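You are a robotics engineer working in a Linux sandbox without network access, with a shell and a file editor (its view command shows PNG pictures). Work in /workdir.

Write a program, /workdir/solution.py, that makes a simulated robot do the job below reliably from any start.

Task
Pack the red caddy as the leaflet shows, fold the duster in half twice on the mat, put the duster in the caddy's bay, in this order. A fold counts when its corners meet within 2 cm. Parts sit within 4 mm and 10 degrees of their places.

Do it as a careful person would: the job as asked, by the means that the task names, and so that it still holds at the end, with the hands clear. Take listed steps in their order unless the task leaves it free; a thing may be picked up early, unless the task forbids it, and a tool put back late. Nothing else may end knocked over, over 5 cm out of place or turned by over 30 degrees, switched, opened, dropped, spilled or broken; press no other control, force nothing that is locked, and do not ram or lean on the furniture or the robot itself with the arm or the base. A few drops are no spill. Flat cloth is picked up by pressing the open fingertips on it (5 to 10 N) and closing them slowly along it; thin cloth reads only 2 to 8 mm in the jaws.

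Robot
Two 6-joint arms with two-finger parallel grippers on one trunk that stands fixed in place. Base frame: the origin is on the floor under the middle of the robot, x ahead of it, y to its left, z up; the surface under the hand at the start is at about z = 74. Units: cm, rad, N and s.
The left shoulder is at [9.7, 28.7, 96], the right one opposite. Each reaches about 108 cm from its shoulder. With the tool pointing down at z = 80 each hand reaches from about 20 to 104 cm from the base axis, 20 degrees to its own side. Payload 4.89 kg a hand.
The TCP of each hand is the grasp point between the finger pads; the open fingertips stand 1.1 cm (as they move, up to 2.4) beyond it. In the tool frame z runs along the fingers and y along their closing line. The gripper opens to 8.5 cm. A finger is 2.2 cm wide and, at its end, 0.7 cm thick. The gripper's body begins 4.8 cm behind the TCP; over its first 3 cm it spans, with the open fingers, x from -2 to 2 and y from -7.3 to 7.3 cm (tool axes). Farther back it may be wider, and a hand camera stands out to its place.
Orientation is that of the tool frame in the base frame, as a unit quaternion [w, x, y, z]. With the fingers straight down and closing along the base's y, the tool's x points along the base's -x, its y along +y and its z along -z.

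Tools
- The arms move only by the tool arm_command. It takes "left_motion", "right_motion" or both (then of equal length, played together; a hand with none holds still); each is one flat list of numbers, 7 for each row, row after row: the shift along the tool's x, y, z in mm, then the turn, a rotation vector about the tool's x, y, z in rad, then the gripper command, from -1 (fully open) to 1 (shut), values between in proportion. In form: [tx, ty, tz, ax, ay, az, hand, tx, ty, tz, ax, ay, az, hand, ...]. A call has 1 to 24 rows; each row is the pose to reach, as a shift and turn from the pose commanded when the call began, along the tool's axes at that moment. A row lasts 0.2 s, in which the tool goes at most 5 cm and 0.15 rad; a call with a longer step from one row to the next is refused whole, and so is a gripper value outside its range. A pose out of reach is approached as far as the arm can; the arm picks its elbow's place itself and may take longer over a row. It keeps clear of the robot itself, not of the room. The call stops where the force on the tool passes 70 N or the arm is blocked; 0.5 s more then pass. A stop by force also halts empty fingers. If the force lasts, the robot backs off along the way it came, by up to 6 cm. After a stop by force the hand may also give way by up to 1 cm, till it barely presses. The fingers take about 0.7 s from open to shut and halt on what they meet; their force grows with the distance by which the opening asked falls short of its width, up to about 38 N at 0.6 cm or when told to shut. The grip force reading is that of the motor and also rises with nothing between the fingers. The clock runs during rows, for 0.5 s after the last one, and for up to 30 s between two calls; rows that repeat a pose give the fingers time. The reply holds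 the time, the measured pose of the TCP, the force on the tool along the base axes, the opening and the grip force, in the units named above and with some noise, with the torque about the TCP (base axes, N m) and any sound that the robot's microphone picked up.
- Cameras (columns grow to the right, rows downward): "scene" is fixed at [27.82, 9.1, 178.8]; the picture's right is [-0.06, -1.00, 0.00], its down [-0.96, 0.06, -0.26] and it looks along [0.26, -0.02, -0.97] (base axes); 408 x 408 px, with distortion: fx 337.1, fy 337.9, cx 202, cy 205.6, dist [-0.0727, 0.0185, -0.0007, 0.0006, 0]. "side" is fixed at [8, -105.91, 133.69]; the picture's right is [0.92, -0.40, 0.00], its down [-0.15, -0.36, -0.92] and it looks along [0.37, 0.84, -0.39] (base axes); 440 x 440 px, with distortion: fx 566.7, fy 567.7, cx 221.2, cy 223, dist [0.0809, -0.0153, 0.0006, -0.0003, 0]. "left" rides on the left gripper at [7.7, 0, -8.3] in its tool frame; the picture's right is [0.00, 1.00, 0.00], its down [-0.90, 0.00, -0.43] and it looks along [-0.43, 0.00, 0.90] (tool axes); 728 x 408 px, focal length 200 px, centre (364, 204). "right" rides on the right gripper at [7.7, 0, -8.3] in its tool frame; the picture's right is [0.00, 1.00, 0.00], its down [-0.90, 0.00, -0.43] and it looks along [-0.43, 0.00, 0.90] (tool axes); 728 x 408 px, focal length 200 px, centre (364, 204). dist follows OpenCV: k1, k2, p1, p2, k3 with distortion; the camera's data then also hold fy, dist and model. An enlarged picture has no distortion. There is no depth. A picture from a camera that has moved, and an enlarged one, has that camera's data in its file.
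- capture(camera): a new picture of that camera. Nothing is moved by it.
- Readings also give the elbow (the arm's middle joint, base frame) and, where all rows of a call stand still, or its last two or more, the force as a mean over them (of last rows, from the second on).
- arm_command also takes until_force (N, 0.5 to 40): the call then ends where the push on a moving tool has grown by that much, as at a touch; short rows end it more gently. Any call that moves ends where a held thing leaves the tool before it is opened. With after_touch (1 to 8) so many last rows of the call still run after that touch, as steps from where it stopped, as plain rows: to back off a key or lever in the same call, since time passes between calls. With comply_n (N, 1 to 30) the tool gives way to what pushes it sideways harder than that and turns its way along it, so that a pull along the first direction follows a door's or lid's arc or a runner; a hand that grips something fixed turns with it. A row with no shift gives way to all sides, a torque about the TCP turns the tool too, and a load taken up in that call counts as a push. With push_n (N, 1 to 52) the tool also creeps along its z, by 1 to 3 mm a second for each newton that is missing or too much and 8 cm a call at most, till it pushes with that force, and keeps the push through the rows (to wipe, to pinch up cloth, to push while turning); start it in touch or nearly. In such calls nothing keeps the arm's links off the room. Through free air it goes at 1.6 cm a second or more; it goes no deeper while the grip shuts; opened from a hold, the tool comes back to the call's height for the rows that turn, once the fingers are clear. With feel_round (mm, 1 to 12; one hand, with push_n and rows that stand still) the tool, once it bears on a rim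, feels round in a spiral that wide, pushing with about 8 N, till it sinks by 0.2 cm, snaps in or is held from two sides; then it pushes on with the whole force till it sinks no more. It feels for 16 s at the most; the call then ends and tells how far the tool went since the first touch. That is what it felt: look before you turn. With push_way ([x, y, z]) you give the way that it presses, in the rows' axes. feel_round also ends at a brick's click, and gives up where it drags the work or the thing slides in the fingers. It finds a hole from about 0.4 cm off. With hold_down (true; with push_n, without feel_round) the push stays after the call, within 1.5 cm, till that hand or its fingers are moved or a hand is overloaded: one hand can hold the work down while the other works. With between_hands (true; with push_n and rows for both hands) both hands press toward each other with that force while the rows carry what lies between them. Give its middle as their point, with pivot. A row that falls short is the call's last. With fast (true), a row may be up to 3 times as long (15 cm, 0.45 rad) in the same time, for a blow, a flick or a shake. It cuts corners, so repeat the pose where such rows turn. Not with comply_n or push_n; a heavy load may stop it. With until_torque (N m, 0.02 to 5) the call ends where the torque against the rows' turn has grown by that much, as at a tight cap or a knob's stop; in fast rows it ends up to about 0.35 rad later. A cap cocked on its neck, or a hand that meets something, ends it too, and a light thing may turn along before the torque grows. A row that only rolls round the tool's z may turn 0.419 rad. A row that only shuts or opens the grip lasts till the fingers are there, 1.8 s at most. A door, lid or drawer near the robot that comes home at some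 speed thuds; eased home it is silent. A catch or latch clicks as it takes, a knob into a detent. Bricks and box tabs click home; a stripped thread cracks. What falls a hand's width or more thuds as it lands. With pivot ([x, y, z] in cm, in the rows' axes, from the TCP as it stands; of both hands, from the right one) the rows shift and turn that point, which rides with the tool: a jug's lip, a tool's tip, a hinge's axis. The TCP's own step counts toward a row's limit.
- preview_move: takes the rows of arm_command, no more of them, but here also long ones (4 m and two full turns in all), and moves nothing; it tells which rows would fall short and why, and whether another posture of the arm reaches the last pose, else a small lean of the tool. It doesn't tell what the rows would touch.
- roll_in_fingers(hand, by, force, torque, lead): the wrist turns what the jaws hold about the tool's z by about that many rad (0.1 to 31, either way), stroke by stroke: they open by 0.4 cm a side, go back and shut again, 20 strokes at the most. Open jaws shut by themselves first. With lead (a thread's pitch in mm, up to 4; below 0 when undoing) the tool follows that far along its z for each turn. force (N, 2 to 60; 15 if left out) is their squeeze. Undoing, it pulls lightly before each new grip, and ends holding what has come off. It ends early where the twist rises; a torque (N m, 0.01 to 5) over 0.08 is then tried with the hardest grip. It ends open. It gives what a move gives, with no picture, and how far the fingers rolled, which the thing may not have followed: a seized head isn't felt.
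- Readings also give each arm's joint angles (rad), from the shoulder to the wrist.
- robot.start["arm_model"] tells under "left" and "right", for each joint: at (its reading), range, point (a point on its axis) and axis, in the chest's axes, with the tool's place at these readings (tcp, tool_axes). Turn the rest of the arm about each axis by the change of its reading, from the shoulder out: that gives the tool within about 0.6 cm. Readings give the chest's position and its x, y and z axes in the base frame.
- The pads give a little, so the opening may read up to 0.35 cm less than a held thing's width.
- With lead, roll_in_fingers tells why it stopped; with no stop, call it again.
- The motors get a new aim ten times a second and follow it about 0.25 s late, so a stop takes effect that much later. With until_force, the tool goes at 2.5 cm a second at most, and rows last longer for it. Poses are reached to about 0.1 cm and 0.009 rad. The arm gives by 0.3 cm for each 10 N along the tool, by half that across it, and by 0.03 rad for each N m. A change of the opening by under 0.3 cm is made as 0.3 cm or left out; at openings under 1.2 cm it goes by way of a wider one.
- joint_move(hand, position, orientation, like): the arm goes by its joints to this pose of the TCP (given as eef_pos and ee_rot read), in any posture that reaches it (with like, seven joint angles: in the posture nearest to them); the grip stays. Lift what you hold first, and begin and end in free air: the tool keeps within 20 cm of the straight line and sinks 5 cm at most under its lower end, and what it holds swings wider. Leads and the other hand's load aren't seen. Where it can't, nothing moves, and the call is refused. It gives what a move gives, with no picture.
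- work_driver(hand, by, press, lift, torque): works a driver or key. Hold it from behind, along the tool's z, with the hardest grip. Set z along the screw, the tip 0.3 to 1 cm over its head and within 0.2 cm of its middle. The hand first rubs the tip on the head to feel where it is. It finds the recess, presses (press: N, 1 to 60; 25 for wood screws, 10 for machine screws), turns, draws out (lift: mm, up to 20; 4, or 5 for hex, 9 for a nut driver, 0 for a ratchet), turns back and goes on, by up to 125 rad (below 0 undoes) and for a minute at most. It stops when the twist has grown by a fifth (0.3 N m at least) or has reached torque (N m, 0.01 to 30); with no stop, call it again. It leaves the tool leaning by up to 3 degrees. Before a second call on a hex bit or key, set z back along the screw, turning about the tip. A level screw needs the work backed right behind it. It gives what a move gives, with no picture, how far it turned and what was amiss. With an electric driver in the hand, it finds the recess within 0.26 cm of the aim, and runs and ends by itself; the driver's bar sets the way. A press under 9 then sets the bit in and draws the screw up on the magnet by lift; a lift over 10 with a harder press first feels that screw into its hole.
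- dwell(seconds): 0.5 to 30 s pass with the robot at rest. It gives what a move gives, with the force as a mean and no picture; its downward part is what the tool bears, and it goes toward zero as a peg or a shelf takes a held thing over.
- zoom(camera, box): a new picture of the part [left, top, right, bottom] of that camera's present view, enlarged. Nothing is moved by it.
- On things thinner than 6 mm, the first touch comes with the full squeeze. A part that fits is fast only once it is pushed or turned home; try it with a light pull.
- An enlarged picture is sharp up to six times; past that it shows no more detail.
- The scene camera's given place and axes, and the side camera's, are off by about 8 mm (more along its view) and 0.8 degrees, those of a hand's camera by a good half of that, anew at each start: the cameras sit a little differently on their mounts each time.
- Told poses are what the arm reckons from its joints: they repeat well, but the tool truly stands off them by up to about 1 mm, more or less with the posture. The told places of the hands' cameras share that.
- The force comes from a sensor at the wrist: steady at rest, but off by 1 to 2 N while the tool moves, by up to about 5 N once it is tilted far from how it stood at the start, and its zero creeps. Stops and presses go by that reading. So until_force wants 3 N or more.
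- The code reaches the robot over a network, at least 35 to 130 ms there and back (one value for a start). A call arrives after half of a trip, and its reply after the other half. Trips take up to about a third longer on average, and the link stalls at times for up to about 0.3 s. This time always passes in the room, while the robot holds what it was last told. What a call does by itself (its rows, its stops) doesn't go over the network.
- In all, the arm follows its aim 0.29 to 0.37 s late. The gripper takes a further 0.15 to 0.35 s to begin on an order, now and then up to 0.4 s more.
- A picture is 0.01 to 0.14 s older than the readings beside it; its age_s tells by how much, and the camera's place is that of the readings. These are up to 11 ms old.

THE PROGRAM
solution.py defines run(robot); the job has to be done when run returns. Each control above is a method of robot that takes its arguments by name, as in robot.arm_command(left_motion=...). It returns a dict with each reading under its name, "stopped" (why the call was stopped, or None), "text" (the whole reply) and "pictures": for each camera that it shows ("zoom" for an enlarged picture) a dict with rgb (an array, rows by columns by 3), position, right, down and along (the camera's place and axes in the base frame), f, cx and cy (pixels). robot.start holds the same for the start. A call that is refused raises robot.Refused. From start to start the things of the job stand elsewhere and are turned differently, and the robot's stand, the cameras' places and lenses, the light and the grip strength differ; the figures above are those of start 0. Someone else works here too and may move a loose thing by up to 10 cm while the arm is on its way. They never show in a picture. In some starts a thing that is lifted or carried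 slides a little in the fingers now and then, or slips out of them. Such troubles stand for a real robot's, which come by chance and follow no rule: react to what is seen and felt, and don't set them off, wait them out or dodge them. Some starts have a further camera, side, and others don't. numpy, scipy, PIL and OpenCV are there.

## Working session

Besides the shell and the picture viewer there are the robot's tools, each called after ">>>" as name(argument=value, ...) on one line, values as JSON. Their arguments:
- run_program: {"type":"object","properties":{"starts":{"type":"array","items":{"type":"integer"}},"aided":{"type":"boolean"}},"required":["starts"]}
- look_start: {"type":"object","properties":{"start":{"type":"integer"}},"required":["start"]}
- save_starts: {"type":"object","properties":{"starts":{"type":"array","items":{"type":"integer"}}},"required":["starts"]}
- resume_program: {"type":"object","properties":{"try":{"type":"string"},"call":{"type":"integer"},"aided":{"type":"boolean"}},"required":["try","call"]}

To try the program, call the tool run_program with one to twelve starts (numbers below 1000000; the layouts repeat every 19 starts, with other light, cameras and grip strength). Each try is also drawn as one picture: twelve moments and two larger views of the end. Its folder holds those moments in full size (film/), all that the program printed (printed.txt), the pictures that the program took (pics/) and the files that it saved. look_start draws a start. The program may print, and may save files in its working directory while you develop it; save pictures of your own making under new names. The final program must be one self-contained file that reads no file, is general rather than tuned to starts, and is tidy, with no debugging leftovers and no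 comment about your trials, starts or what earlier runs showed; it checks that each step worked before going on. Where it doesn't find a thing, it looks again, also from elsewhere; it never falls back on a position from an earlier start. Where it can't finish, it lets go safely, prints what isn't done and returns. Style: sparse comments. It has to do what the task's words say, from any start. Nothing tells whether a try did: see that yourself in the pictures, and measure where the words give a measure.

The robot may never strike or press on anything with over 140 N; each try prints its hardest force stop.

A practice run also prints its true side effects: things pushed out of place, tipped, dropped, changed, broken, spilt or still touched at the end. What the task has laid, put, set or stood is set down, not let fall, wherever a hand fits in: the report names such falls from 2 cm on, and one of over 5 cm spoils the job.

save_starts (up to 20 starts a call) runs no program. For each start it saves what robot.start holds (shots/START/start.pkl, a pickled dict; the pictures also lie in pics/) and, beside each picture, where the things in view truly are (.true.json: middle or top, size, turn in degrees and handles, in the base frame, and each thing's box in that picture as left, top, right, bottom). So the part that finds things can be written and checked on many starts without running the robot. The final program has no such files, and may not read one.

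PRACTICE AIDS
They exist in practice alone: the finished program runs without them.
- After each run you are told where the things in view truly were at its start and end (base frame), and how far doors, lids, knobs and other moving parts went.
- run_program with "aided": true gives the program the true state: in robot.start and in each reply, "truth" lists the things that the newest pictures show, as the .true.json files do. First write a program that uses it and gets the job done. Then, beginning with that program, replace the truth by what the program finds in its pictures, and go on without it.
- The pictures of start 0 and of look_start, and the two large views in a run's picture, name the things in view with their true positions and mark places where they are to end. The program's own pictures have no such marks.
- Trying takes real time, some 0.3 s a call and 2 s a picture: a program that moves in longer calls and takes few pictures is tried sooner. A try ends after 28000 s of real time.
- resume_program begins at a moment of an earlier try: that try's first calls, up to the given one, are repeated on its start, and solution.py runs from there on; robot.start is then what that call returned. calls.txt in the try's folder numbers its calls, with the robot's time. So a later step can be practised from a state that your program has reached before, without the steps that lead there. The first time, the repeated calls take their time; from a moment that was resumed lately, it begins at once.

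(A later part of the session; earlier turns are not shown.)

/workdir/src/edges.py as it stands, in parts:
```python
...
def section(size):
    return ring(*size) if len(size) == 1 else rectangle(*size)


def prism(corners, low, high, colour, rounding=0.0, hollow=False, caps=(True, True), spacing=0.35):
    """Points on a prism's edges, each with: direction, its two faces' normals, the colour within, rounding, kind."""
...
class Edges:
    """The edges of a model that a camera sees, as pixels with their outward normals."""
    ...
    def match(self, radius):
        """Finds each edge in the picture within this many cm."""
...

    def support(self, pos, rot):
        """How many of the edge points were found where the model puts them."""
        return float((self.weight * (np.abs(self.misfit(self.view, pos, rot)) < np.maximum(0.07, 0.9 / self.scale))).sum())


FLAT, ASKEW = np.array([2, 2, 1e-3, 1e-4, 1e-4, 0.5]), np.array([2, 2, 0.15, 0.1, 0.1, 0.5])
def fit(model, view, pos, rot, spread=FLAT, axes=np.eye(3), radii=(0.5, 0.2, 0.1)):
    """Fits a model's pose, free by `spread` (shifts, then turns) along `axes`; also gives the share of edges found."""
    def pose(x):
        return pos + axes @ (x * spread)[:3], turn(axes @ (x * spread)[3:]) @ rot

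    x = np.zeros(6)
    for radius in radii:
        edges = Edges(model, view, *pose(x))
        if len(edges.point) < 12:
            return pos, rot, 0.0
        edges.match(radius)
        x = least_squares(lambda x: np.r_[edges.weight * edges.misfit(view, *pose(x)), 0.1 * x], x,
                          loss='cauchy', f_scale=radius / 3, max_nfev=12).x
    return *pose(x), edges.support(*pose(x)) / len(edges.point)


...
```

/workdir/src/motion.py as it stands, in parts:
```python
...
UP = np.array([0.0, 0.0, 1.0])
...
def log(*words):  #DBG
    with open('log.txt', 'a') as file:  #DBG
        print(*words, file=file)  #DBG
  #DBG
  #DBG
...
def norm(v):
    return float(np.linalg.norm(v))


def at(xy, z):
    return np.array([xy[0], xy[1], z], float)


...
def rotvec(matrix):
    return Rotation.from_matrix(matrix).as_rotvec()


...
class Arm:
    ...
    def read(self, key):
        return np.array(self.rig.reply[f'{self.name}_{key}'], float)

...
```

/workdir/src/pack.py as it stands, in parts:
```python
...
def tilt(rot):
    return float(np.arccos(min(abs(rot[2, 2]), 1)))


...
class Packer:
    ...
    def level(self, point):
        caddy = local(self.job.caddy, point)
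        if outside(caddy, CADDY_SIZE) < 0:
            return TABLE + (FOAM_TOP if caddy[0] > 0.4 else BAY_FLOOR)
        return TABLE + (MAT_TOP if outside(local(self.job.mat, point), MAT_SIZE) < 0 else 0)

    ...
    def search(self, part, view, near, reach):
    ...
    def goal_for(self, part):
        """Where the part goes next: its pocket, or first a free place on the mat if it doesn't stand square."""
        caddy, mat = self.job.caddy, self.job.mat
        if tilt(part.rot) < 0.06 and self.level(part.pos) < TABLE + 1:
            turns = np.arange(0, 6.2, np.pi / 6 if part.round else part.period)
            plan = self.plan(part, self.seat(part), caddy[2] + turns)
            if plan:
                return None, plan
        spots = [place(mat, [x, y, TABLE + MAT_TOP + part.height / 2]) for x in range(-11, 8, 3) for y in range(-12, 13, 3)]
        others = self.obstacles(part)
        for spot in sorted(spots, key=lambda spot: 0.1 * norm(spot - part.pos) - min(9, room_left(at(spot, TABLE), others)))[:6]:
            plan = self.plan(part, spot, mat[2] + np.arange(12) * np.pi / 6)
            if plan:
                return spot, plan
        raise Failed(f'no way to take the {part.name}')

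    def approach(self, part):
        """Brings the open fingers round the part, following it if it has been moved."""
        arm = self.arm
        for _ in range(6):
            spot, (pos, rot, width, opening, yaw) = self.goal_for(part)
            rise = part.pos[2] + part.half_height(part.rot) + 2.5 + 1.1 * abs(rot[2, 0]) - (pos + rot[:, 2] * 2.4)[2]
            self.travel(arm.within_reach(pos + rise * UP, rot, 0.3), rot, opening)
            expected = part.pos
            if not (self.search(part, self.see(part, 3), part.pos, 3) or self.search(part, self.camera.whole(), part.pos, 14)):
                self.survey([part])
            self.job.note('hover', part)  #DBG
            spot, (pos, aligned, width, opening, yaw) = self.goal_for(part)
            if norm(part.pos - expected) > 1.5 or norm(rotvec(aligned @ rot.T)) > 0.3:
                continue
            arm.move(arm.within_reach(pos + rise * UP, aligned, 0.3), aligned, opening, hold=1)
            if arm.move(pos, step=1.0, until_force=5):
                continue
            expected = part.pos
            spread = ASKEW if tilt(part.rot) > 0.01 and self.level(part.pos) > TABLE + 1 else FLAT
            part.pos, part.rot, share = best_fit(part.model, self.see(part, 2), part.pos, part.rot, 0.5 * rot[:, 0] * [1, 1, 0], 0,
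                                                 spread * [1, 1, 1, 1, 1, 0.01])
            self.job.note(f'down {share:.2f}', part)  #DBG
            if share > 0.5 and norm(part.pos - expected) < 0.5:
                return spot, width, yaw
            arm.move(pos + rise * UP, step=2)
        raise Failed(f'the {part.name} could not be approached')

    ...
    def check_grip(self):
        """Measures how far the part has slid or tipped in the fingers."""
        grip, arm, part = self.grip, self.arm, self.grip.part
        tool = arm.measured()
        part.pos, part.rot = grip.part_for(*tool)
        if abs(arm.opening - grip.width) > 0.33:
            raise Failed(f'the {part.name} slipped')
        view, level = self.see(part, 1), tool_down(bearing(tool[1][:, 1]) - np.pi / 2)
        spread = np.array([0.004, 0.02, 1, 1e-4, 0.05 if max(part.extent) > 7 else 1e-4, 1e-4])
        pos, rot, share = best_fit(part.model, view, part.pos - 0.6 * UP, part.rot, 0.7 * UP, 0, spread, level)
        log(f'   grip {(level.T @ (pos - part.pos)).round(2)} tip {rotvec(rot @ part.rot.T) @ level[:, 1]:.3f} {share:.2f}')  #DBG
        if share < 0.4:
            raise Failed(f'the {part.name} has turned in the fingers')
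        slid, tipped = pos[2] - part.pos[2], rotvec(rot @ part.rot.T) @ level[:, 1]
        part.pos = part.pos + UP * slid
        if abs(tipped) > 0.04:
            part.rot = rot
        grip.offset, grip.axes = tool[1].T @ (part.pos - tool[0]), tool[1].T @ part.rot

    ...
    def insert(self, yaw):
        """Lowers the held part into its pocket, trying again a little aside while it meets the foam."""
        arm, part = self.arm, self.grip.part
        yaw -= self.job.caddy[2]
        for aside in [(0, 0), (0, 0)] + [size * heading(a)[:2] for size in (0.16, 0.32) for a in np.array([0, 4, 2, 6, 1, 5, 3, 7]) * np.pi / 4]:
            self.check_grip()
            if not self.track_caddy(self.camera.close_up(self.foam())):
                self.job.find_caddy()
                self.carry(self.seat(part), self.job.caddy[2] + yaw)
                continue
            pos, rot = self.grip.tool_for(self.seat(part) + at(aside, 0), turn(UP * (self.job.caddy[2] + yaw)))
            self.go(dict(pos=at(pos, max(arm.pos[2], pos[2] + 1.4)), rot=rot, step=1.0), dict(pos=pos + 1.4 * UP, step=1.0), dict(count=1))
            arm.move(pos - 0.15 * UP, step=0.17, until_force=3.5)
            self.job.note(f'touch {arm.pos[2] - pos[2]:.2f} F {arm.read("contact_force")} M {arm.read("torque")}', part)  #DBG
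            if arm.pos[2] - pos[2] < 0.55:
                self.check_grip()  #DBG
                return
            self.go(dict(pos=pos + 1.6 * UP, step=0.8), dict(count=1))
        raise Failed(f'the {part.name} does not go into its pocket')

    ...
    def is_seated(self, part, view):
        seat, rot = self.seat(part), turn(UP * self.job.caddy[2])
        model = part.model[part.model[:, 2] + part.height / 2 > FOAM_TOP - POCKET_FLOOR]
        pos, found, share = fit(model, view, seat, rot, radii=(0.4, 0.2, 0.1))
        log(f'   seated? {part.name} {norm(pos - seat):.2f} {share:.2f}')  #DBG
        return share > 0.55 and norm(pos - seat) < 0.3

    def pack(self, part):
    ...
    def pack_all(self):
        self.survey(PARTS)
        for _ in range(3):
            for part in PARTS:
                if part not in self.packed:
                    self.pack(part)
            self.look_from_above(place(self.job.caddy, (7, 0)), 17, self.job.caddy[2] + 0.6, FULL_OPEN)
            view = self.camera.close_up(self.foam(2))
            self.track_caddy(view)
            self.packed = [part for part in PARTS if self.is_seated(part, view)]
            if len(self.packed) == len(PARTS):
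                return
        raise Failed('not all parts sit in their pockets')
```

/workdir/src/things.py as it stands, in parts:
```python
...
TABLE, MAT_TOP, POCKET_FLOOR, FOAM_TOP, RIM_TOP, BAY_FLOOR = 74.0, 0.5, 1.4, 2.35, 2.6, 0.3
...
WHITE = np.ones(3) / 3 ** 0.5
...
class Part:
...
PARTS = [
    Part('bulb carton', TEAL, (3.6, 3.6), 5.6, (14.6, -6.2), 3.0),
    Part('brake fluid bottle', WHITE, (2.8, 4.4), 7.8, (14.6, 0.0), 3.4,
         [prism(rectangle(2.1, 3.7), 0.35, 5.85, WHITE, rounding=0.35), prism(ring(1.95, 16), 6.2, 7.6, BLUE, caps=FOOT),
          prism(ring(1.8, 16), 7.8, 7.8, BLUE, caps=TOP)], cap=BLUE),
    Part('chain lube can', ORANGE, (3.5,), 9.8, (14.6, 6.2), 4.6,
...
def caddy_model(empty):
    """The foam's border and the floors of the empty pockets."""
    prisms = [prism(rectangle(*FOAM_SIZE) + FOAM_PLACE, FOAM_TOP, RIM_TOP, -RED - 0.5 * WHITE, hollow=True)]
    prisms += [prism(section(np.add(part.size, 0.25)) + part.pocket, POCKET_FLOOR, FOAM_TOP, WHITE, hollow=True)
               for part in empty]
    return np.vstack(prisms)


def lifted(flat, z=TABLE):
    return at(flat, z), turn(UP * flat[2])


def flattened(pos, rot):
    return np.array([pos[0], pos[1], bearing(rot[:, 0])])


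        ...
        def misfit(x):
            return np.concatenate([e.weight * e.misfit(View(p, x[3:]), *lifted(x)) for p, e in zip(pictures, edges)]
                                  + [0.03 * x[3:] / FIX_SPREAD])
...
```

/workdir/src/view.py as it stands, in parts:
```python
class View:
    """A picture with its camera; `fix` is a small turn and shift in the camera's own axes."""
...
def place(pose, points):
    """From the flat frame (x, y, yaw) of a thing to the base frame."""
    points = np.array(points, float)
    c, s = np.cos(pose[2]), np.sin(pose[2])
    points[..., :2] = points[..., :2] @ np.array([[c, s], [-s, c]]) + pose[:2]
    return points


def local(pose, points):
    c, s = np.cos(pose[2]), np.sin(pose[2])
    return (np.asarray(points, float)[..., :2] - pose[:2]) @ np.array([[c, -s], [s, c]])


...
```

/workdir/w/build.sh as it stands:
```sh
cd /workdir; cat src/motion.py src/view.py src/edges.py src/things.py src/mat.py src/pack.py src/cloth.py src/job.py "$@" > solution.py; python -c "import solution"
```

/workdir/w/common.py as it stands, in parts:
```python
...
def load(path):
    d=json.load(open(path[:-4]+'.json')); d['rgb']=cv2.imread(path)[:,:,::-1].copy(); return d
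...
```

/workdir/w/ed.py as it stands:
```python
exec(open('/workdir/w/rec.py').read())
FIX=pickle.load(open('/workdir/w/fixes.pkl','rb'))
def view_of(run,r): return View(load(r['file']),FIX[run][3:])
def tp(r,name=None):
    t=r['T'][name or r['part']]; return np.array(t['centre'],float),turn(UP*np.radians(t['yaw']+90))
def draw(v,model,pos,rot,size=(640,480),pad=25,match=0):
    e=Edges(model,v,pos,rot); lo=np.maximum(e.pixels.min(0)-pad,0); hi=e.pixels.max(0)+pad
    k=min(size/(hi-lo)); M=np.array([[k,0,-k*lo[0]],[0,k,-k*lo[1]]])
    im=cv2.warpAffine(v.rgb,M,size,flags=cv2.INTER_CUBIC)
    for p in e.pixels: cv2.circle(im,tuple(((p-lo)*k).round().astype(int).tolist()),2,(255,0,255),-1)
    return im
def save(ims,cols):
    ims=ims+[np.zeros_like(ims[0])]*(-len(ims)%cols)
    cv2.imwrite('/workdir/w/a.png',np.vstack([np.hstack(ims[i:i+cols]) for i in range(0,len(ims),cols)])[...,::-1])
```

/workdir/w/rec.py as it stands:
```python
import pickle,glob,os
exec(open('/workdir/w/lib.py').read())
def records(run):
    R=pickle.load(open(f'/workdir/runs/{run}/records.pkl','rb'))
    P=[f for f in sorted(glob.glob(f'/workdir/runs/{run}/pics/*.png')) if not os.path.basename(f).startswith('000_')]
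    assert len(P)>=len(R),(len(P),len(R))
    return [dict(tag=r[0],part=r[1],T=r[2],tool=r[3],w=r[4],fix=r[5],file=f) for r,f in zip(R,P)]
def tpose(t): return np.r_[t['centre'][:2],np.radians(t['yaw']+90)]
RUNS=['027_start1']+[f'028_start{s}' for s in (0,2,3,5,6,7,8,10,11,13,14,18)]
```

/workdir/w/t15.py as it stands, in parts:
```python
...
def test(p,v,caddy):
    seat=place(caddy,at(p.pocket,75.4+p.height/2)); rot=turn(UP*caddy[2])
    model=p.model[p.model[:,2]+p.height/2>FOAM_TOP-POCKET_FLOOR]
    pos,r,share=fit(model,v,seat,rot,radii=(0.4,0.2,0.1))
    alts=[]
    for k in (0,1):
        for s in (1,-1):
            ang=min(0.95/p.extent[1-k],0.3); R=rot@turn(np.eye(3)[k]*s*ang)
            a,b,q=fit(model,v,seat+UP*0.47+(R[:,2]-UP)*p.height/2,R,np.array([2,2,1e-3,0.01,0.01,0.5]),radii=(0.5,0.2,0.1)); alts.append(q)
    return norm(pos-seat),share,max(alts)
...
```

```bash
cd /workdir; for s in 15 29; do grep -e calib -e "^fuse car [dt]" -e "^spark pl [dt]" -e "^fuse car left" -e "^spark pl left" runs/032_start$s/log.txt | sed 's/F \[[^]]*\]//; s/ t [0-9.]* / /'| cut -c1-130; done;  grep -A22 "^fuse car down" runs/032_start15/log.txt | grep -e grip -e "caddy \["; for s in 9 4 12 15 16 17 22 27 29 30; do tail -11 runs/032_start$s/log.txt | grep seated | tail -8| awk '{printf "%s/%s ", $(NF-1),$NF}'; echo; done
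```

```text
calibrate [ 76.359 -33.4     0.   ] [-0.008 -0.003 -0.009 -0.792 -0.009  0.24 ] 0.9
fuse car down 0.98 w 5.33 lean 0.00 [ 63.53 -13.88  75.6 ] [ 0.17 -0.12  0.  ] -91.0 0
fuse car touch 1.13  M [0.2  0.15 0.01] w 2.59 lean 0.01 [ 84.97 -33.5   78.76] [ 0.13 -0.   -1.26] -90.0 0
fuse car touch 0.97  M [ 0.05 -0.07  0.01] w 2.59 lean 0.01 [ 85.05 -33.7   77.9 ] [ 0.15 -0.   -0.4 ] -90.0 0
fuse car touch 0.98  M [ 0.06 -0.07  0.01] w 2.59 lean 0.01 [ 85.01 -33.54  78.09] [ 0.29 -0.06 -0.59] -90.0 0
fuse car touch 0.95  M [-0.04 -0.02  0.02] w 2.59 lean 0.01 [ 85.15 -33.57  78.05] [-0.15  0.07 -0.55] -90.0 0
fuse car touch 0.98  M [ 0.02 -0.06  0.02] w 2.59 lean 0.01 [ 84.76 -33.65  78.09] [ 0.44  0.25 -0.59] -90.0 0
fuse car touch -0.15  M [ 0.01  0.08 -0.03] w 2.59 lean 0.01 [ 84.92 -33.38  78.06] [ 0.18 -0.42 -1.56] -90.0 0
fuse car left w 3.38 lean 0.01 [ 84.98 -33.61  76.5 ] [ 0.12 -0.19  0.  ] -90.0 0
spark pl down 1.00 w 5.04 lean 0.00 [ 73.58 -14.01  75.6 ] [ 0.12 -0.09  0.  ] -91.0 0
spark pl touch 0.93  M [0.05 0.12 0.  ] w 2.2 lean 0.01 [ 79.31 -28.69  78.82] [ 0.09 -0.11 -1.32] -90.0 0
spark pl touch 0.94  M [ 0.09  0.04 -0.03] w 2.2 lean 0.01 [ 79.27 -28.71  78.09] [ 0.13 -0.09 -0.59] -89.0 0
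spark pl touch -0.15  M [0.07 0.07 0.  ] w 2.2 lean 0.01 [ 79.19 -28.67  78.05] [ 0.31 -0.23 -1.55] -90.0 0
spark pl left w 2.99 lean 0.01 [ 79.38 -28.66  76.5 ] [ 0.12 -0.24  0.  ] -90.0 0
spark pl down 0.86 w 3.31 lean 0.00 [ 79.38 -28.84  76.6 ] [ 0.12 -0.06 -0.1 ] -90.0 0
spark pl down 1.00 w 5.0 lean 0.00 [ 80.45 -12.21  75.6 ] [ 0.15 -0.09  0.  ] -91.0 0
spark pl touch 1.02  M [0.16 0.01 0.  ] w 2.2 lean 0.00 [ 79.27 -28.64  78.77] [ 0.03 -0.16 -1.27] -90.0 0
spark pl touch -0.15  M [0.19 0.02 0.  ] w 2.2 lean 0.00 [ 79.36 -28.66  78.07] [ 0.04 -0.04 -1.57] -90.0 0
spark pl left w 2.99 lean 0.00 [ 79.36 -28.68  76.5 ] [ 0.04 -0.02  0.  ] -90.0 0
calibrate [ 6.5548e+01 -2.8533e+01  3.5000e-02] [-0.007 -0.002  0.008  0.052 -0.211 -0.   ] 0.89
fuse car down 1.00 w 5.35 lean 0.00 [55.38 -8.4  75.6 ] [ 0.12 -0.1   0.  ] -90.0 0
fuse car touch 0.89  M [0.12 0.04 0.  ] w 2.6 lean 0.00 [ 74.18 -28.38  78.67] [ 0.12  0.08 -1.17] -88.0 0
fuse car touch 0.06  M [-0.01  0.05  0.01] w 2.6 lean 0.00 [ 74.15 -28.44  78.07] [ 0.05  0.04 -1.37] -88.0 0
fuse car left w 3.4 lean 0.00 [ 74.18 -28.42  76.5 ] [0.02 0.02 0.  ] -88.0 0
spark pl down 1.00 w 4.96 lean 0.00 [65.31 -8.43 75.6 ] [ 0.19 -0.07  0.  ] -90.0 0
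spark pl touch 1.00  M [0.11 0.13 0.  ] w 2.21 lean 0.00 [ 68.29 -23.79  78.75] [ 0.11 -0.01 -1.25] -88.0 0
spark pl touch 0.93  M [0.09 0.01 0.02] w 2.21 lean 0.00 [ 68.34 -23.71  78.03] [ 0.06 -0.09 -0.53] -88.0 0
spark pl touch -0.01  M [0.05 0.07 0.  ] w 2.21 lean 0.00 [ 68.33 -23.73  78.14] [ 0.17  0.03 -1.64] -88.0 0
spark pl left w 3.09 lean 0.00 [ 68.39 -23.62  76.5 ] [ 0.11 -0.08  0.  ] -88.0 0
   grip [-0.    0.03 -0.1 ] tip 0.000 0.74
   grip [-0.    0.05 -0.01] tip 0.000 0.73
   caddy [ 0.024 -0.037  0.001] 0.81
   grip [-0.    0.06  0.14] tip 0.000 0.75
   caddy [-0.011  0.005 -0.   ] 0.83
   grip [-0.    0.07  0.01] tip 0.000 0.85
   caddy [ 0.003 -0.004  0.   ] 0.79
   grip [-0.    0.06  0.04] tip 0.000 0.91
   caddy [-0.039 -0.011 -0.   ] 0.82
   grip [-0.    0.07 -0.05] tip 0.000 0.89
   caddy [0.025 0.014 0.   ] 0.81
   grip [-0.    0.05  0.03] tip 0.000 0.87
   caddy [-0.003 -0.009  0.   ] 0.78
   grip [-0.    0.09 -0.03] tip 0.000 0.75
   caddy [ 0.002 -0.003  0.   ] 0.86
0.15/0.88 0.16/0.87 0.13/0.77 0.09/0.83 0.10/0.98 0.07/0.60 0.11/1.00 0.07/0.96 
0.05/0.93 0.03/0.88 0.10/0.91 0.05/0.89 0.08/0.96 0.07/0.71 0.13/1.00 0.08/0.94 
0.16/0.76 0.12/0.80 0.10/0.78 0.11/0.83 0.10/0.90 0.14/0.60 0.08/1.00 0.12/0.67 
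0.10/0.90 0.10/0.87 0.06/0.79 0.13/0.85 0.06/0.88 0.08/0.57 0.15/0.99 0.11/0.60 
0.14/0.84 0.09/0.79 0.06/0.83 0.14/0.91 0.10/0.94 0.11/0.60 0.08/0.99 0.11/0.64 
0.17/0.81 0.05/0.85 0.03/0.79 0.10/0.85 0.09/0.92 0.13/0.63 0.03/0.89 0.10/0.67 
0.08/0.86 0.05/0.89 0.06/0.76 0.14/0.83 0.07/0.90 0.11/0.61 0.07/0.99 0.07/0.67 
0.21/0.98 0.11/0.86 0.09/0.85 0.12/0.83 0.10/0.87 0.15/0.61 0.05/1.00 0.10/0.67 
0.18/0.97 0.12/0.86 0.08/0.79 0.13/0.85 0.12/0.92 0.14/0.59 0.15/1.00 0.07/0.67 
0.08/0.90 0.07/0.91 0.07/0.82 0.04/0.76 0.01/0.88 0.11/0.66 0.12/1.00 0.03/0.67 
```

```bash
cd /workdir; cat > w/t20.py <<'E'
exec(open('/workdir/w/ed.py').read())
import re
def info(run):
    L=open(f'runs/{run}/log.txt').read(); m=re.search(r'calibrate \[(.*?)\] \[(.*?)\]',L,re.S)
    return np.array(m[1].split(),float),np.array(m[2].split(),float)
offs={p.name:[] for p in PARTS}; ims=[]; sh={p.name:[] for p in PARTS}
for s in (12,15,16,17,22,27,29,30):
    run=f'032_start{s}'; c,fix=info(run); Z=sorted(glob.glob(f'runs/{run}/pics/*zoom.png'))
    V=[View(load(f),fix) for f in Z[:4]]
    for p in PARTS:
        m=prism(section(np.add(p.size,0.25))+p.pocket,POCKET_FLOOR,FOAM_TOP,WHITE,hollow=True)
        offs[p.name].append(np.mean([local(c,fit(m,v,*lifted(c),np.array([2,2,1e-3,1e-4,1e-4,1e-4]),radii=(0.3,0.1))[0]) for v in V],0))
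    v=View(load(Z[-1]),fix); a,b,q=fit(caddy_model([]),v,*lifted(c),radii=(0.6,0.3,0.25,0.1)); c2=flattened(a,b)
    im=v.rgb.copy()
    for p in PARTS:
        seat=place(c2,at(p.pocket,75.4+p.height/2)); model=p.model[p.model[:,2]+p.height/2>FOAM_TOP-POCKET_FLOOR]
        pos,r,share=fit(model,v,seat,b,radii=(0.4,0.2,0.1)); e=Edges(model,v,pos,r).match(0.1); ok=e.weight*(np.abs(e.misfit(v,pos,r))<np.maximum(0.07,0.9/e.scale))
        for px,o in zip(e.pixels,ok): cv2.circle(im,tuple(px.round().astype(int).tolist()),2,(0,255,0) if o>0.5 else (255,0,255),-1)
    ims.append(im)
for k,o in offs.items(): print(k,np.mean(o,0).round(3),np.std(o,0).round(3))
save(ims[:4],2)
E
python w/t20.py
```

```text
bulb carton [-0.003  0.006] [0.007 0.008]
brake fluid bottle [-0.002 -0.002] [0.006 0.008]
chain lube can [-0.004 -0.001] [0.019 0.019]
tape roll [0.003 0.002] [0.004 0.007]
fuse carton [ 0.003 -0.004] [0.004 0.005]
patch tin [ 0.003 -0.008] [0.005 0.006]
box spanner [0.008 0.001] [0.004 0.006]
spark plug carton [ 0.007 -0.009] [0.004 0.006]
```

View /workdir/w/a.png

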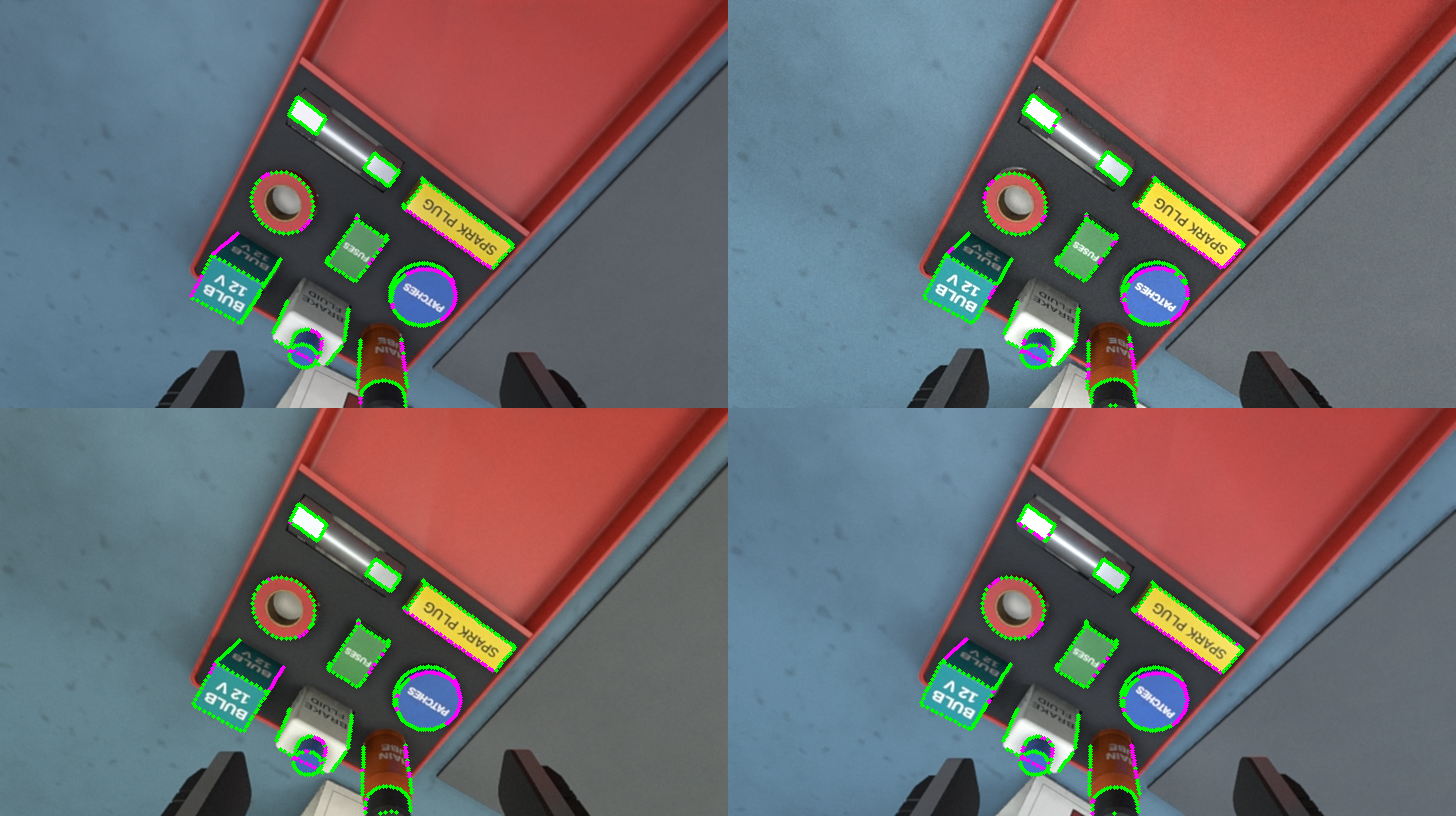

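```bash
cd /workdir; python - <<'E'
def edit(p,*pairs):
    s=open(p).read()
    for a,b in pairs:
        assert s.count(a)==1,(s.count(a),a)
        s=s.replace(a,b)
    open(p,'w').write(s)
open('w/edit.py','w').write('''def edit(p,*pairs):
    p='/workdir/src/'+p; s=open(p).read()
    for a,b in pairs:
        assert s.count(a)==1,(s.count(a),a)
        s=s.replace(a,b)
    open(p,'w').write(s)
''')
edit('src/edges.py',("def support(self, pos, rot):","def support(self, pos, rot, tolerance=0.07):"),
("np.maximum(0.07, 0.9 / self.scale)","np.maximum(tolerance, 0.9 / self.scale)"),
("edges.support(*pose(x)) / len","edges.support(*pose(x), 0.7 * radius) / len"))
edit('src/pack.py',("                self.check_grip()  #DBG\n",""),
("""        slid, tipped = pos[2] - part.pos[2], rotvec(rot @ part.rot.T) @ level[:, 1]
        part.pos = part.pos + UP * slid
        if abs(tipped) > 0.04:
""","""        part.pos = pos
        if abs(rotvec(rot @ part.rot.T) @ level[:, 1]) > 0.04:
"""),
("radii=(0.4, 0.2, 0.1))\n        log(f'   seated?","radii=(0.6, 0.3, 0.2))\n        log(f'   seated?"),
("""            spread = ASKEW if tilt(part.rot) > 0.01 and self.level(part.pos) > TABLE + 1 else FLAT
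""","""            on_foam = self.level(part.pos) > TABLE + 1
"""),
("spread * [1, 1, 1, 1, 1, 0.01])","(ASKEW if on_foam else FLAT) * [1, 1, 1, 1, 1, 0.01])"),
("if share > 0.5 and norm(part.pos - expected) < 0.5:","if share > (0.3 if on_foam else 0.5) and norm(part.pos - expected) < 0.5:"),
("if tilt(part.rot) < 0.06 and self.level(part.pos) < TABLE + 1:","if tilt(part.rot) < 0.08 and self.level(part.pos) < TABLE + 1:"),
)
E
sed -i 's/pos,r,share=fit(model,v,seat,rot,radii=(0.4,0.2,0.1))/pos,r,share=fit(model,v,seat,rot,radii=(0.6,0.3,0.2))/; s/    for k in (0,1):/    alts=[0]\n    for k in ():/' w/t15.py; python w/t15.py | cut -c1-90
sed -i 's/pos,r,share=fit(model,v,seat,b,radii=(0.4,0.2,0.1));/pos,r,share=fit(model,v,seat,b,radii=(0.6,0.3,0.2)); sh[p.name].append([norm(pos-seat),share]);/; s/^for k,o in offs.items.*/for k,o in sh.items(): print(k,np.max(o,0)[0].round(2),np.min(o,0)[1].round(2))/' w/t20.py; python w/t20.py
```

```text
fuse c 1.0 0 [0.31 0.41 0.  ]
fuse c 1.0 0 [0.33 0.42 0.  ]
fuse c 0.6 62 [0.31 0.42 0.  ]
spark  1.2 2 [0.24 0.56 0.  ]
spark  1.2 2 [0.3  0.55 0.  ]
spark  1.2 2 [0.3  0.58 0.  ]
spark  1.2 2 [0.34 0.51 0.  ]
tape r 0.95 0 [0.4 0.5 0. ]
fuse c 0.6 19 [0.49 0.58 0.  ]
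box sp 0.5 8 [0.41 0.74 0.  ]
spark  1.0 0 [0.33 0.43 0.  ]
spark  1.0 0 [0.22 0.4  0.  ]
box sp 0.0 2 [0.13 1.   0.  ]
spark  0.5 44 [0.3  0.71 0.  ]
spark  1.2 1 [0.36 0.45 0.  ]
box sp 0.5 8 [0.2  0.83 0.  ]
bulb carton          11 [0.02 0.63 0.   0.63 0.  ] [0.16 1.   0.   1.   0.04]
brake fluid bottle   10 [0.03 0.86 0.   0.86 0.01] [0.17 0.92 0.   0.92 0.05]
chain lube can       11 [0.04 0.93 0.   0.93 0.01] [0.15 1.   0.   1.   0.05]
tape roll            13 [0.07 1.   0.   1.   0.  ] [0.16 1.   0.   1.   0.07]
fuse carton          10 [0.04 1.   0.   1.   0.01] [0.17 1.   0.   1.   0.05]
patch tin            11 [0.01 0.79 0.   0.79 0.01] [0.18 0.98 0.   0.98 0.07]
box spanner          7 [0.09 0.99 0.   0.99 0.02] [0.15 1.   0.   1.   0.09]
spark plug carton    8 [0.03 1.   0.   1.   0.01] [0.14 1.   0.   1.   0.1 ]
[0.17 0.96 0.  ]
[0.12 0.98 0.  ]
bulb carton 0.22 0.99
brake fluid bottle 0.12 0.93
chain lube can 0.1 0.93
tape roll 0.14 1.0
fuse carton 0.12 0.94
patch tin 0.15 0.89
box spanner 0.14 0.99
spark plug carton 0.1 0.99
```

```bash
cd /workdir; python - <<'E'
exec(open('w/edit.py').read())
edit('pack.py',("return share > 0.55 and norm(pos - seat) < 0.3","return share > 0.6 and norm(pos - seat) < 0.29"),("place(self.job.caddy, (7, 0)), 17","place(self.job.caddy, (10, 0)), 17"))
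E
cat src/cloth.py
```

```text
DUSTER_SIDE = 27.6


def yellow(rgb):
    hsv = cv2.cvtColor(cv2.GaussianBlur(rgb, (0, 0), 0.8), cv2.COLOR_RGB2HSV)
    return ((hsv[..., 0] > 16) & (hsv[..., 0] < 38) & (hsv[..., 1] > 70)).astype(np.uint8)


class Outline:
    """The duster's silhouette, counter-clockwise in even steps."""
    STEP = 0.25

    def __init__(self, points):
        area = cv2.contourArea(points.astype(np.float32), oriented=True)
        points = gaussian_filter1d(points if area > 0 else points[::-1], 1.0, axis=0, mode='wrap')
        closed = np.vstack([points, points[:1]])
        run = np.r_[0, np.linalg.norm(np.diff(closed, axis=0), axis=1).cumsum()]
        steps = np.arange(0, run[-1], self.STEP)
        self.points = np.stack([np.interp(steps, run, closed[:, i]) for i in (0, 1)], 1)
        moments = cv2.moments(self.points.astype(np.float32))
        self.area, self.centre = abs(area), np.array([moments['m10'], moments['m01']]) / moments['m00']

    def point(self, k, onward=0.0):
        return self.points[(k + np.round(np.divide(onward, self.STEP)).astype(int)) % len(self.points)]

    def corner(self, k, span=4.0):
        """Inner angle and inward bisector at point k."""
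        ahead, behind = self.point(k, span) - self.point(k, 0.5), self.point(k, -span) - self.point(k, -0.5)
        first = np.arctan2(ahead[..., 1], ahead[..., 0])
        angle = (np.arctan2(behind[..., 1], behind[..., 0]) - first) % (2 * np.pi)
        return angle, first + angle / 2

    def tips(self, bluntest=2.6):
        index = np.arange(len(self.points))
        bulge = np.linalg.norm(self.points - (self.point(index, 2.0) + self.point(index, -2.0)) / 2, axis=1)
        bulge[self.corner(index, 2.0)[0] > np.pi] = 0
        peaks = index[(bulge == maximum_filter1d(bulge, 21, mode='wrap')) & (bulge > 0)]
        return [k for k in peaks if self.corner(k)[0] < bluntest]

    def straight(self, k, way, tolerance=0.8):
        """How far the outline runs straight on from point k."""
        for length in np.arange(3, 45, 0.5):
            run = self.point(k, way * np.arange(1, length, 0.5)) - self.point(k, way * 1.0)
            chord = unit(run[-1])
            if np.abs(run @ [-chord[1], chord[0]]).max() > tolerance:
                break
        return length - 1

    def sides(self, yaw):
        """Corners of the quadrangle that fits the straight parts: far left, near left, near right, far right."""
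        centre, _, angle = cv2.minAreaRect(self.points.astype(np.float32))
        pose = np.array([*centre, yaw + wrap(np.radians(angle) - yaw, np.pi / 2)])
        flat = local(pose, self.points)
        half, lines = np.abs(flat).max(0), []
        for axis, sign in ((0, 1), (1, 1), (0, -1), (1, -1)):
            on = flat[(sign * flat[:, axis] > 0.3 * half[axis]) & (np.abs(flat[:, 1 - axis]) < 0.7 * half[1 - axis])]
            slope, offset = theilslopes(on[:, axis], on[:, 1 - axis], method='joint')[:2]
            lines.append([*np.roll([1, -slope], axis), offset])
        pairs = np.stack([lines, np.roll(lines, -1, 0)], 1)
        return place(pose, np.linalg.solve(pairs[..., :2], pairs[..., 2:])[..., 0])

    def leaves(self, origin, way):
        """Where a ray from inside leaves the silhouette."""
        offset = self.points - origin
        near = np.abs(offset @ [-way[1], way[0]]) < 0.8
        return origin + way * np.median((offset[near] @ way)[offset[near] @ way > 0])


class Spot:
    """A tip of the duster, with the bearing from it into the cloth."""

    def __init__(self, point, inward, ways=None):
        self.point, self.inward, self.ways = np.array(point, float), float(inward), ways


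# Ways to pinch a tip: turn of the closing line from the tip's bisector, opening, and how far inside.
ALONG, ACROSS, WIDE = (0.0, 3.2, 1.1), (np.pi / 2, 3.4, 1.1), (0.0, 5.5, 2.2)
INSIDE, RIDGE = (0.0, 5.0, 4.2), (np.pi / 2, 5.5, 1.3)


class Duster:
    def __init__(self, job):
        self.job, self.rig = job, job.rig
        self.arms = self.rig.left, self.rig.right

    def park(self):
        legs = {}
        for arm in self.arms:
            spot = place(self.job.mat, [-8, arm.side * 38, 99])
            level = tool_down(bearing(arm.rot[:, 1]) - np.pi / 2)
            high = at(arm.pos, max(arm.pos[2], 90))
            legs[arm] = [dict(pos=high), dict(pos=high + (spot - high) * [0.2, 0.6, 0.6]), dict(pos=spot, rot=level)]
        if self.rig.together(legs):  #DBG
            log('PARK', self.rig.reply['stopped'], self.rig.reply['text'][-500:])  #DBG

    def outline(self, view, height=0.7):
        blobs = cv2.findContours(yellow(view.rgb), cv2.RETR_EXTERNAL, cv2.CHAIN_APPROX_NONE)[0]
        return Outline(view.on_level(max(blobs, key=cv2.contourArea)[:, 0], TABLE + height)[:, :2])

    def look(self):
        self.park()
        return self.outline(self.job.scene.close_up(place(self.job.mat, block((0, 0), (22, 22), TABLE, TABLE))))

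    def tip(self, arm):
        return arm.pos + arm.rot[:, 2] * tip_length(0)

    def pinch_rot(self, arm, point, closing, away=None, swing=0.0):
        """Tool axes that close along this bearing, with the camera toward `away` if the wrist allows."""
        def cost(rot):
            roll = arm.roll(at(point, 77), rot)
            toward = 0 if away is None else rot[:2, 0] @ unit(away)
            return 10 * max(0, abs(roll) - 2.7, abs(roll - swing) - 2.6) + 0.2 * abs(roll) - toward
        return min((tool_down(closing + side * np.pi / 2) for side in (1, -1)), key=cost)

    def pinch(self, arm, spot, away=None, swing=0.0, lean=0.0, lift=2.5):
        for angle, width, inset in spot.ways or (ALONG, ACROSS, WIDE):
            point = spot.point + inset * heading(spot.inward)[:2]
            rot = self.pinch_rot(arm, point, spot.inward + angle, away, swing)
            if lean:
                rot = turn(np.cross(UP, at(unit(away), 0)) * lean) @ rot
            level = TABLE + MAT_TOP * (outside(local(self.job.mat, point), MAT_SIZE) < 1)
            base = at(point, level + 1.1 * abs(rot[2, 0])) - rot[:, 2] * tip_length(width)
            near = norm(self.tip(arm)[:2] - point) < 4
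            arm.follow(dict(pos=base + UP * (3.5 if near else 9), rot=rot, width=width), dict(pos=base + 1.4 * UP, step=3))
            arm.move(base - 0.7 * UP, step=0.3, until_force=3)
            zt = arm.pos[2] - base[2]  #DBG
            pressed = arm.pos - 0.3 * UP
            arm.follow(dict(pos=pressed), dict(pos=pressed - rot[:, 2] * (tip_length(0) - tip_length(width)), width=0, count=2))
            f = arm.read('contact_force')[2]  #DBG
            arm.move(arm.pos + lift * UP, step=1.3)
            log(f'   pinch {arm.name} way {angle:.1f} {width} {inset} zt {zt:.2f} F {f:.0f} w {arm.opening} {self.job.rel(arm)} t {self.rig.reply["clock"]}')  #DBG
            if arm.opening > 0.125:
                return True
        return False

    def release(self, arms, width=3.0):
        self.rig.together({arm: [dict(width=width), dict(pos=arm.pos + 6 * UP, step=2)] for arm in arms})

    def pinch_two(self, spots):
        mat = self.job.mat

        def cost(order):
            facing = bearing(order[0].point - order[1].point) - np.pi / 2
            poses = [(at(s.point, 77), tool_down(facing - arm.side * np.pi / 2)) for arm, s in zip(self.arms, order)]
            return (abs(wrap(facing - mat[2])) + 0.2 * max(0, 4 - self.rig.clearance(*poses))
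                    + sum(max(0, 1 - arm.slack(*pose)) for arm, pose in zip(self.arms, poses)))

        order = min((spots, spots[::-1]), key=cost)
        apart = order[0].point - order[1].point
        swing = wrap(mat[2] - bearing(apart) + np.pi / 2)
        first, second = sorted(self.arms, key=lambda arm: spots.index(order[self.arms.index(arm)]))
        if not self.pinch(first, spots[0], away=first.side * apart, swing=swing):
            return None
        upright = {first: first.rot}
        lean = np.clip((26 - norm(apart)) / 20, 0, 0.75)
        if lean > 0.05:
            rot = turn(np.cross(UP, at(first.side * unit(apart), 0)) * lean) @ first.rot
            first.move(self.tip(first) - rot[:, 2] * tip_length(0), rot)
        if not self.pinch(second, spots[1], away=second.side * apart, swing=swing):
            first.move(first.pos - 1.8 * UP, step=1)
            return self.release([first])
        upright[second] = second.rot
        return upright

    def lay_by_two(self, spots, centre, length=DUSTER_SIDE, flip=False, back=0.0):
        mat = self.job.mat
        upright = self.pinch_two(spots)
        if not upright:
            return
        left, right = (self.tip(arm)[:2] for arm in self.arms)
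        middle, gap, facing = (left + right) / 2, norm(left - right), bearing(left - right) - np.pi / 2
        way = -1 if ((centre - middle) @ heading(facing)[:2] > 0) != flip else 1
        swing = wrap(mat[2] - facing)
        top = length + 2

        def stage(xy, height, gap, share=1.0, tilt=0.0, **pace):
            side = heading(facing + swing * share + np.pi / 2) * gap / 2
            return {arm: dict(**arm.leaning(at(xy, TABLE + MAT_TOP + height) + arm.side * side,
                                            turn(unit(side) * way * tilt) @ turn(UP * swing * share) @ upright[arm]), **pace) for arm in self.arms}

        def go(stages, **options):
            return self.rig.together({arm: [s[arm] for s in stages] for arm in self.arms}, **options)

        def along(s):
            return place(mat, [way * s, 0])

        gap = max(gap, 21)
        lifted = middle + 0.7 * (centre - middle)
        stages = [stage(lifted, 0.7 * top, gap, 0, step=3), stage(lifted, top, gap, 0, step=3)]
        stages += [stage(lifted + (along(-17) - lifted) * t, top, gap, t) for t in np.linspace(0, 1, 2 + int(abs(swing) / 0.3))[1:]]
        go(stages + stages[-1:] * 2)
        self.job.show('   hang')  #DBG
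        go([stage(along(-17), top, 37, step=0.4)], until_force=3)
        gap = norm(self.tip(self.arms[0]) - self.tip(self.arms[1]))
        self.job.show(f'   taut {gap:.1f} {[a.read("contact_force").tolist() for a in self.arms]} {[a.opening for a in self.arms]}')  #DBG
        diagonal = gap > 30
        gap = 32 if diagonal else gap - 0.8
        go([stage(along(-17), top, gap)])
        go([stage(along(-17 + s), top + 2, gap, step=14) for s in (-4, -4, 6, 6, -4, -4, 6, 6, 0, 0, 0, 0, 0)], fast=True)
        self.job.show('   shaken')  #DBG
        go([stage(along(s), h, gap, step=step, tilt=t) for s, h, step, t in
            (((-12, 17, 3, 0), (4, 5, 3, 0), (9, 2.5, 2, 0), (8.5, 0.7, 1, 0)) if diagonal else
             ((-14, top - 4, 2.5, 0), (7, 7, 3, -back / 2), (12.5, 2.5, 2, -back), (12 - 2 * back, 0.7 + back, 1, -back)))])
        self.job.show(f'   down way {way} {[(a.name, self.tip(a).round(1).tolist(), self.job.rel(a)) for a in self.arms]}')  #DBG
        self.release(self.arms)
        self.job.show('   let go')  #DBG
        self.way = way

    def lay_by_one(self, spot, centre):
        mat = self.job.mat
        arm = self.rig.left if local(mat, spot.point)[1] > -5 else self.rig.right
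        spot.ways = WIDE, ACROSS
        if not self.pinch(arm, spot):
            return
        start, end = place(mat, [10, arm.side * 24]), place(mat, [-9, -arm.side * 13])
        way, rot = unit(end - start), arm.rot
        legs = [dict(**arm.leaning(at(centre, 92), rot), step=3)]
        legs += [dict(**arm.leaning(at(xy, TABLE + MAT_TOP + h), rot), step=step, count=count) for xy, h, step, count in
                 ((start, 39, 4, 1), (start, 39, 4, 3), (start + 7 * way, 32, 2.5, 1), (end - 8 * way, 7, 3, 1), (end + way, 3, 2, 1), (end, 0.8, 1, 1))]
        arm.follow(*legs)
        self.release([arm])

    def aim(self, arm, edge, inward, across, inset, lean=0.0, swing=0.0, width=5.6):
        """Pose of the open fingers at a point of the duster's edge, closing along that edge or across it."""
        out = -heading(inward)
        rot = self.pinch_rot(arm, edge, inward + (0 if across else np.pi / 2), out[:2], swing)
        rot = turn(np.cross(UP, out) * lean) @ rot
        reach = inset if across else inset + 1.1 * np.cos(lean)
        tip = at(edge, TABLE + MAT_TOP + 1.1 * abs(rot[2, 0])) - out * reach
        return dict(pos=tip - rot[:, 2] * tip_length(width), rot=rot, width=width)

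    def touch(self, aims, high=8.0):
        self.rig.together({arm: [{**aim, 'pos': aim['pos'] + high * UP}, dict(pos=aim['pos'] + 1.6 * UP, step=3)]
                           for arm, aim in aims.items()})
        for arm, aim in aims.items():
            arm.move(aim['pos'] - 0.7 * UP, step=0.3, until_force=3)
            log(f'   touch {arm.name} zt {arm.pos[2] - aim["pos"][2]:.2f}')  #DBG

    def gather(self, shifts, press=0.3, count=4):
        legs = {}
        for arm, shift in shifts.items():
            pressed = arm.pos - press * UP
            shut = pressed - arm.rot[:, 2] * (tip_length(0) - tip_length(arm.width)) + shift
            legs[arm] = [dict(pos=pressed), dict(pos=shut, width=0, count=count)]
        self.rig.together(legs)
        log('   gather', [(a.name, a.opening, a.read('contact_force')[2]) for a in shifts], self.rig.reply['clock'])  #DBG

    def lay_doubled(self, arms, goal, way, level, swing=0.0, drop=11.5, run=5.0, tilt=0.7, shake=0.0):
        """Lifts the held ridge until both halves hang, and draws them out flat behind it; the middle ends at goal."""
        tips = {arm: self.tip(arm)[:2] for arm in arms}
        middle, rots = np.mean(list(tips.values()), axis=0), {arm: arm.rot for arm in arms}
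        over = np.cross(UP, at(way, 0))

        def stage(xy, height, share=1.0, tilted=0.0, step=1.5):
            spin = turn(UP * swing * share)
            return {arm: dict(**arm.leaning(at(xy, level + height) + spin @ at(tips[arm] - middle, 0),
                                            turn(over * tilted * tilt) @ spin @ rots[arm], 1.0), step=step) for arm in arms}

        def go(stages, **options):
            self.rig.together({arm: [s[arm] for s in stages] for arm in arms}, **options)

        end = goal + (drop / 2 - 1) * way
        start = end - (drop + run) * way
        go([stage(middle, drop + 5, 0)] + [stage(middle + (start - middle) * t, drop + 5, t, step=2.5) for t in (0.5, 1, 1, 1)])
        self.job.show('   lifted')  #DBG
        if shake:
            go([stage(start + s * shake * way, drop + 5 + h, step=14) for s, h in
                ((-1, 3), (1, 0), (-1, 3), (1, 0), (-1, 3), (1, 0), (0, 6), (0, 6), (0, 0), (0, 0), (0, 6), (0, 6), (0, 0), (0, 0), (0, 0), (0, 0))], fast=True)
            self.job.show('   shaken')  #DBG
        go([stage(start, drop + 1.5), stage((start + end) / 2, drop / 2 + 1.2, tilted=0.4), stage(end, 1.6, tilted=1)])
        self.job.show(f'   laid {[a.opening for a in arms]}')  #DBG
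        self.rig.together({arm: [dict(width=2.4), dict(pos=arm.pos - 4 * arm.rot[:, 2], step=1.5),
                                 dict(pos=arm.pos - 4 * arm.rot[:, 2] + 5 * UP)] for arm in arms})
```

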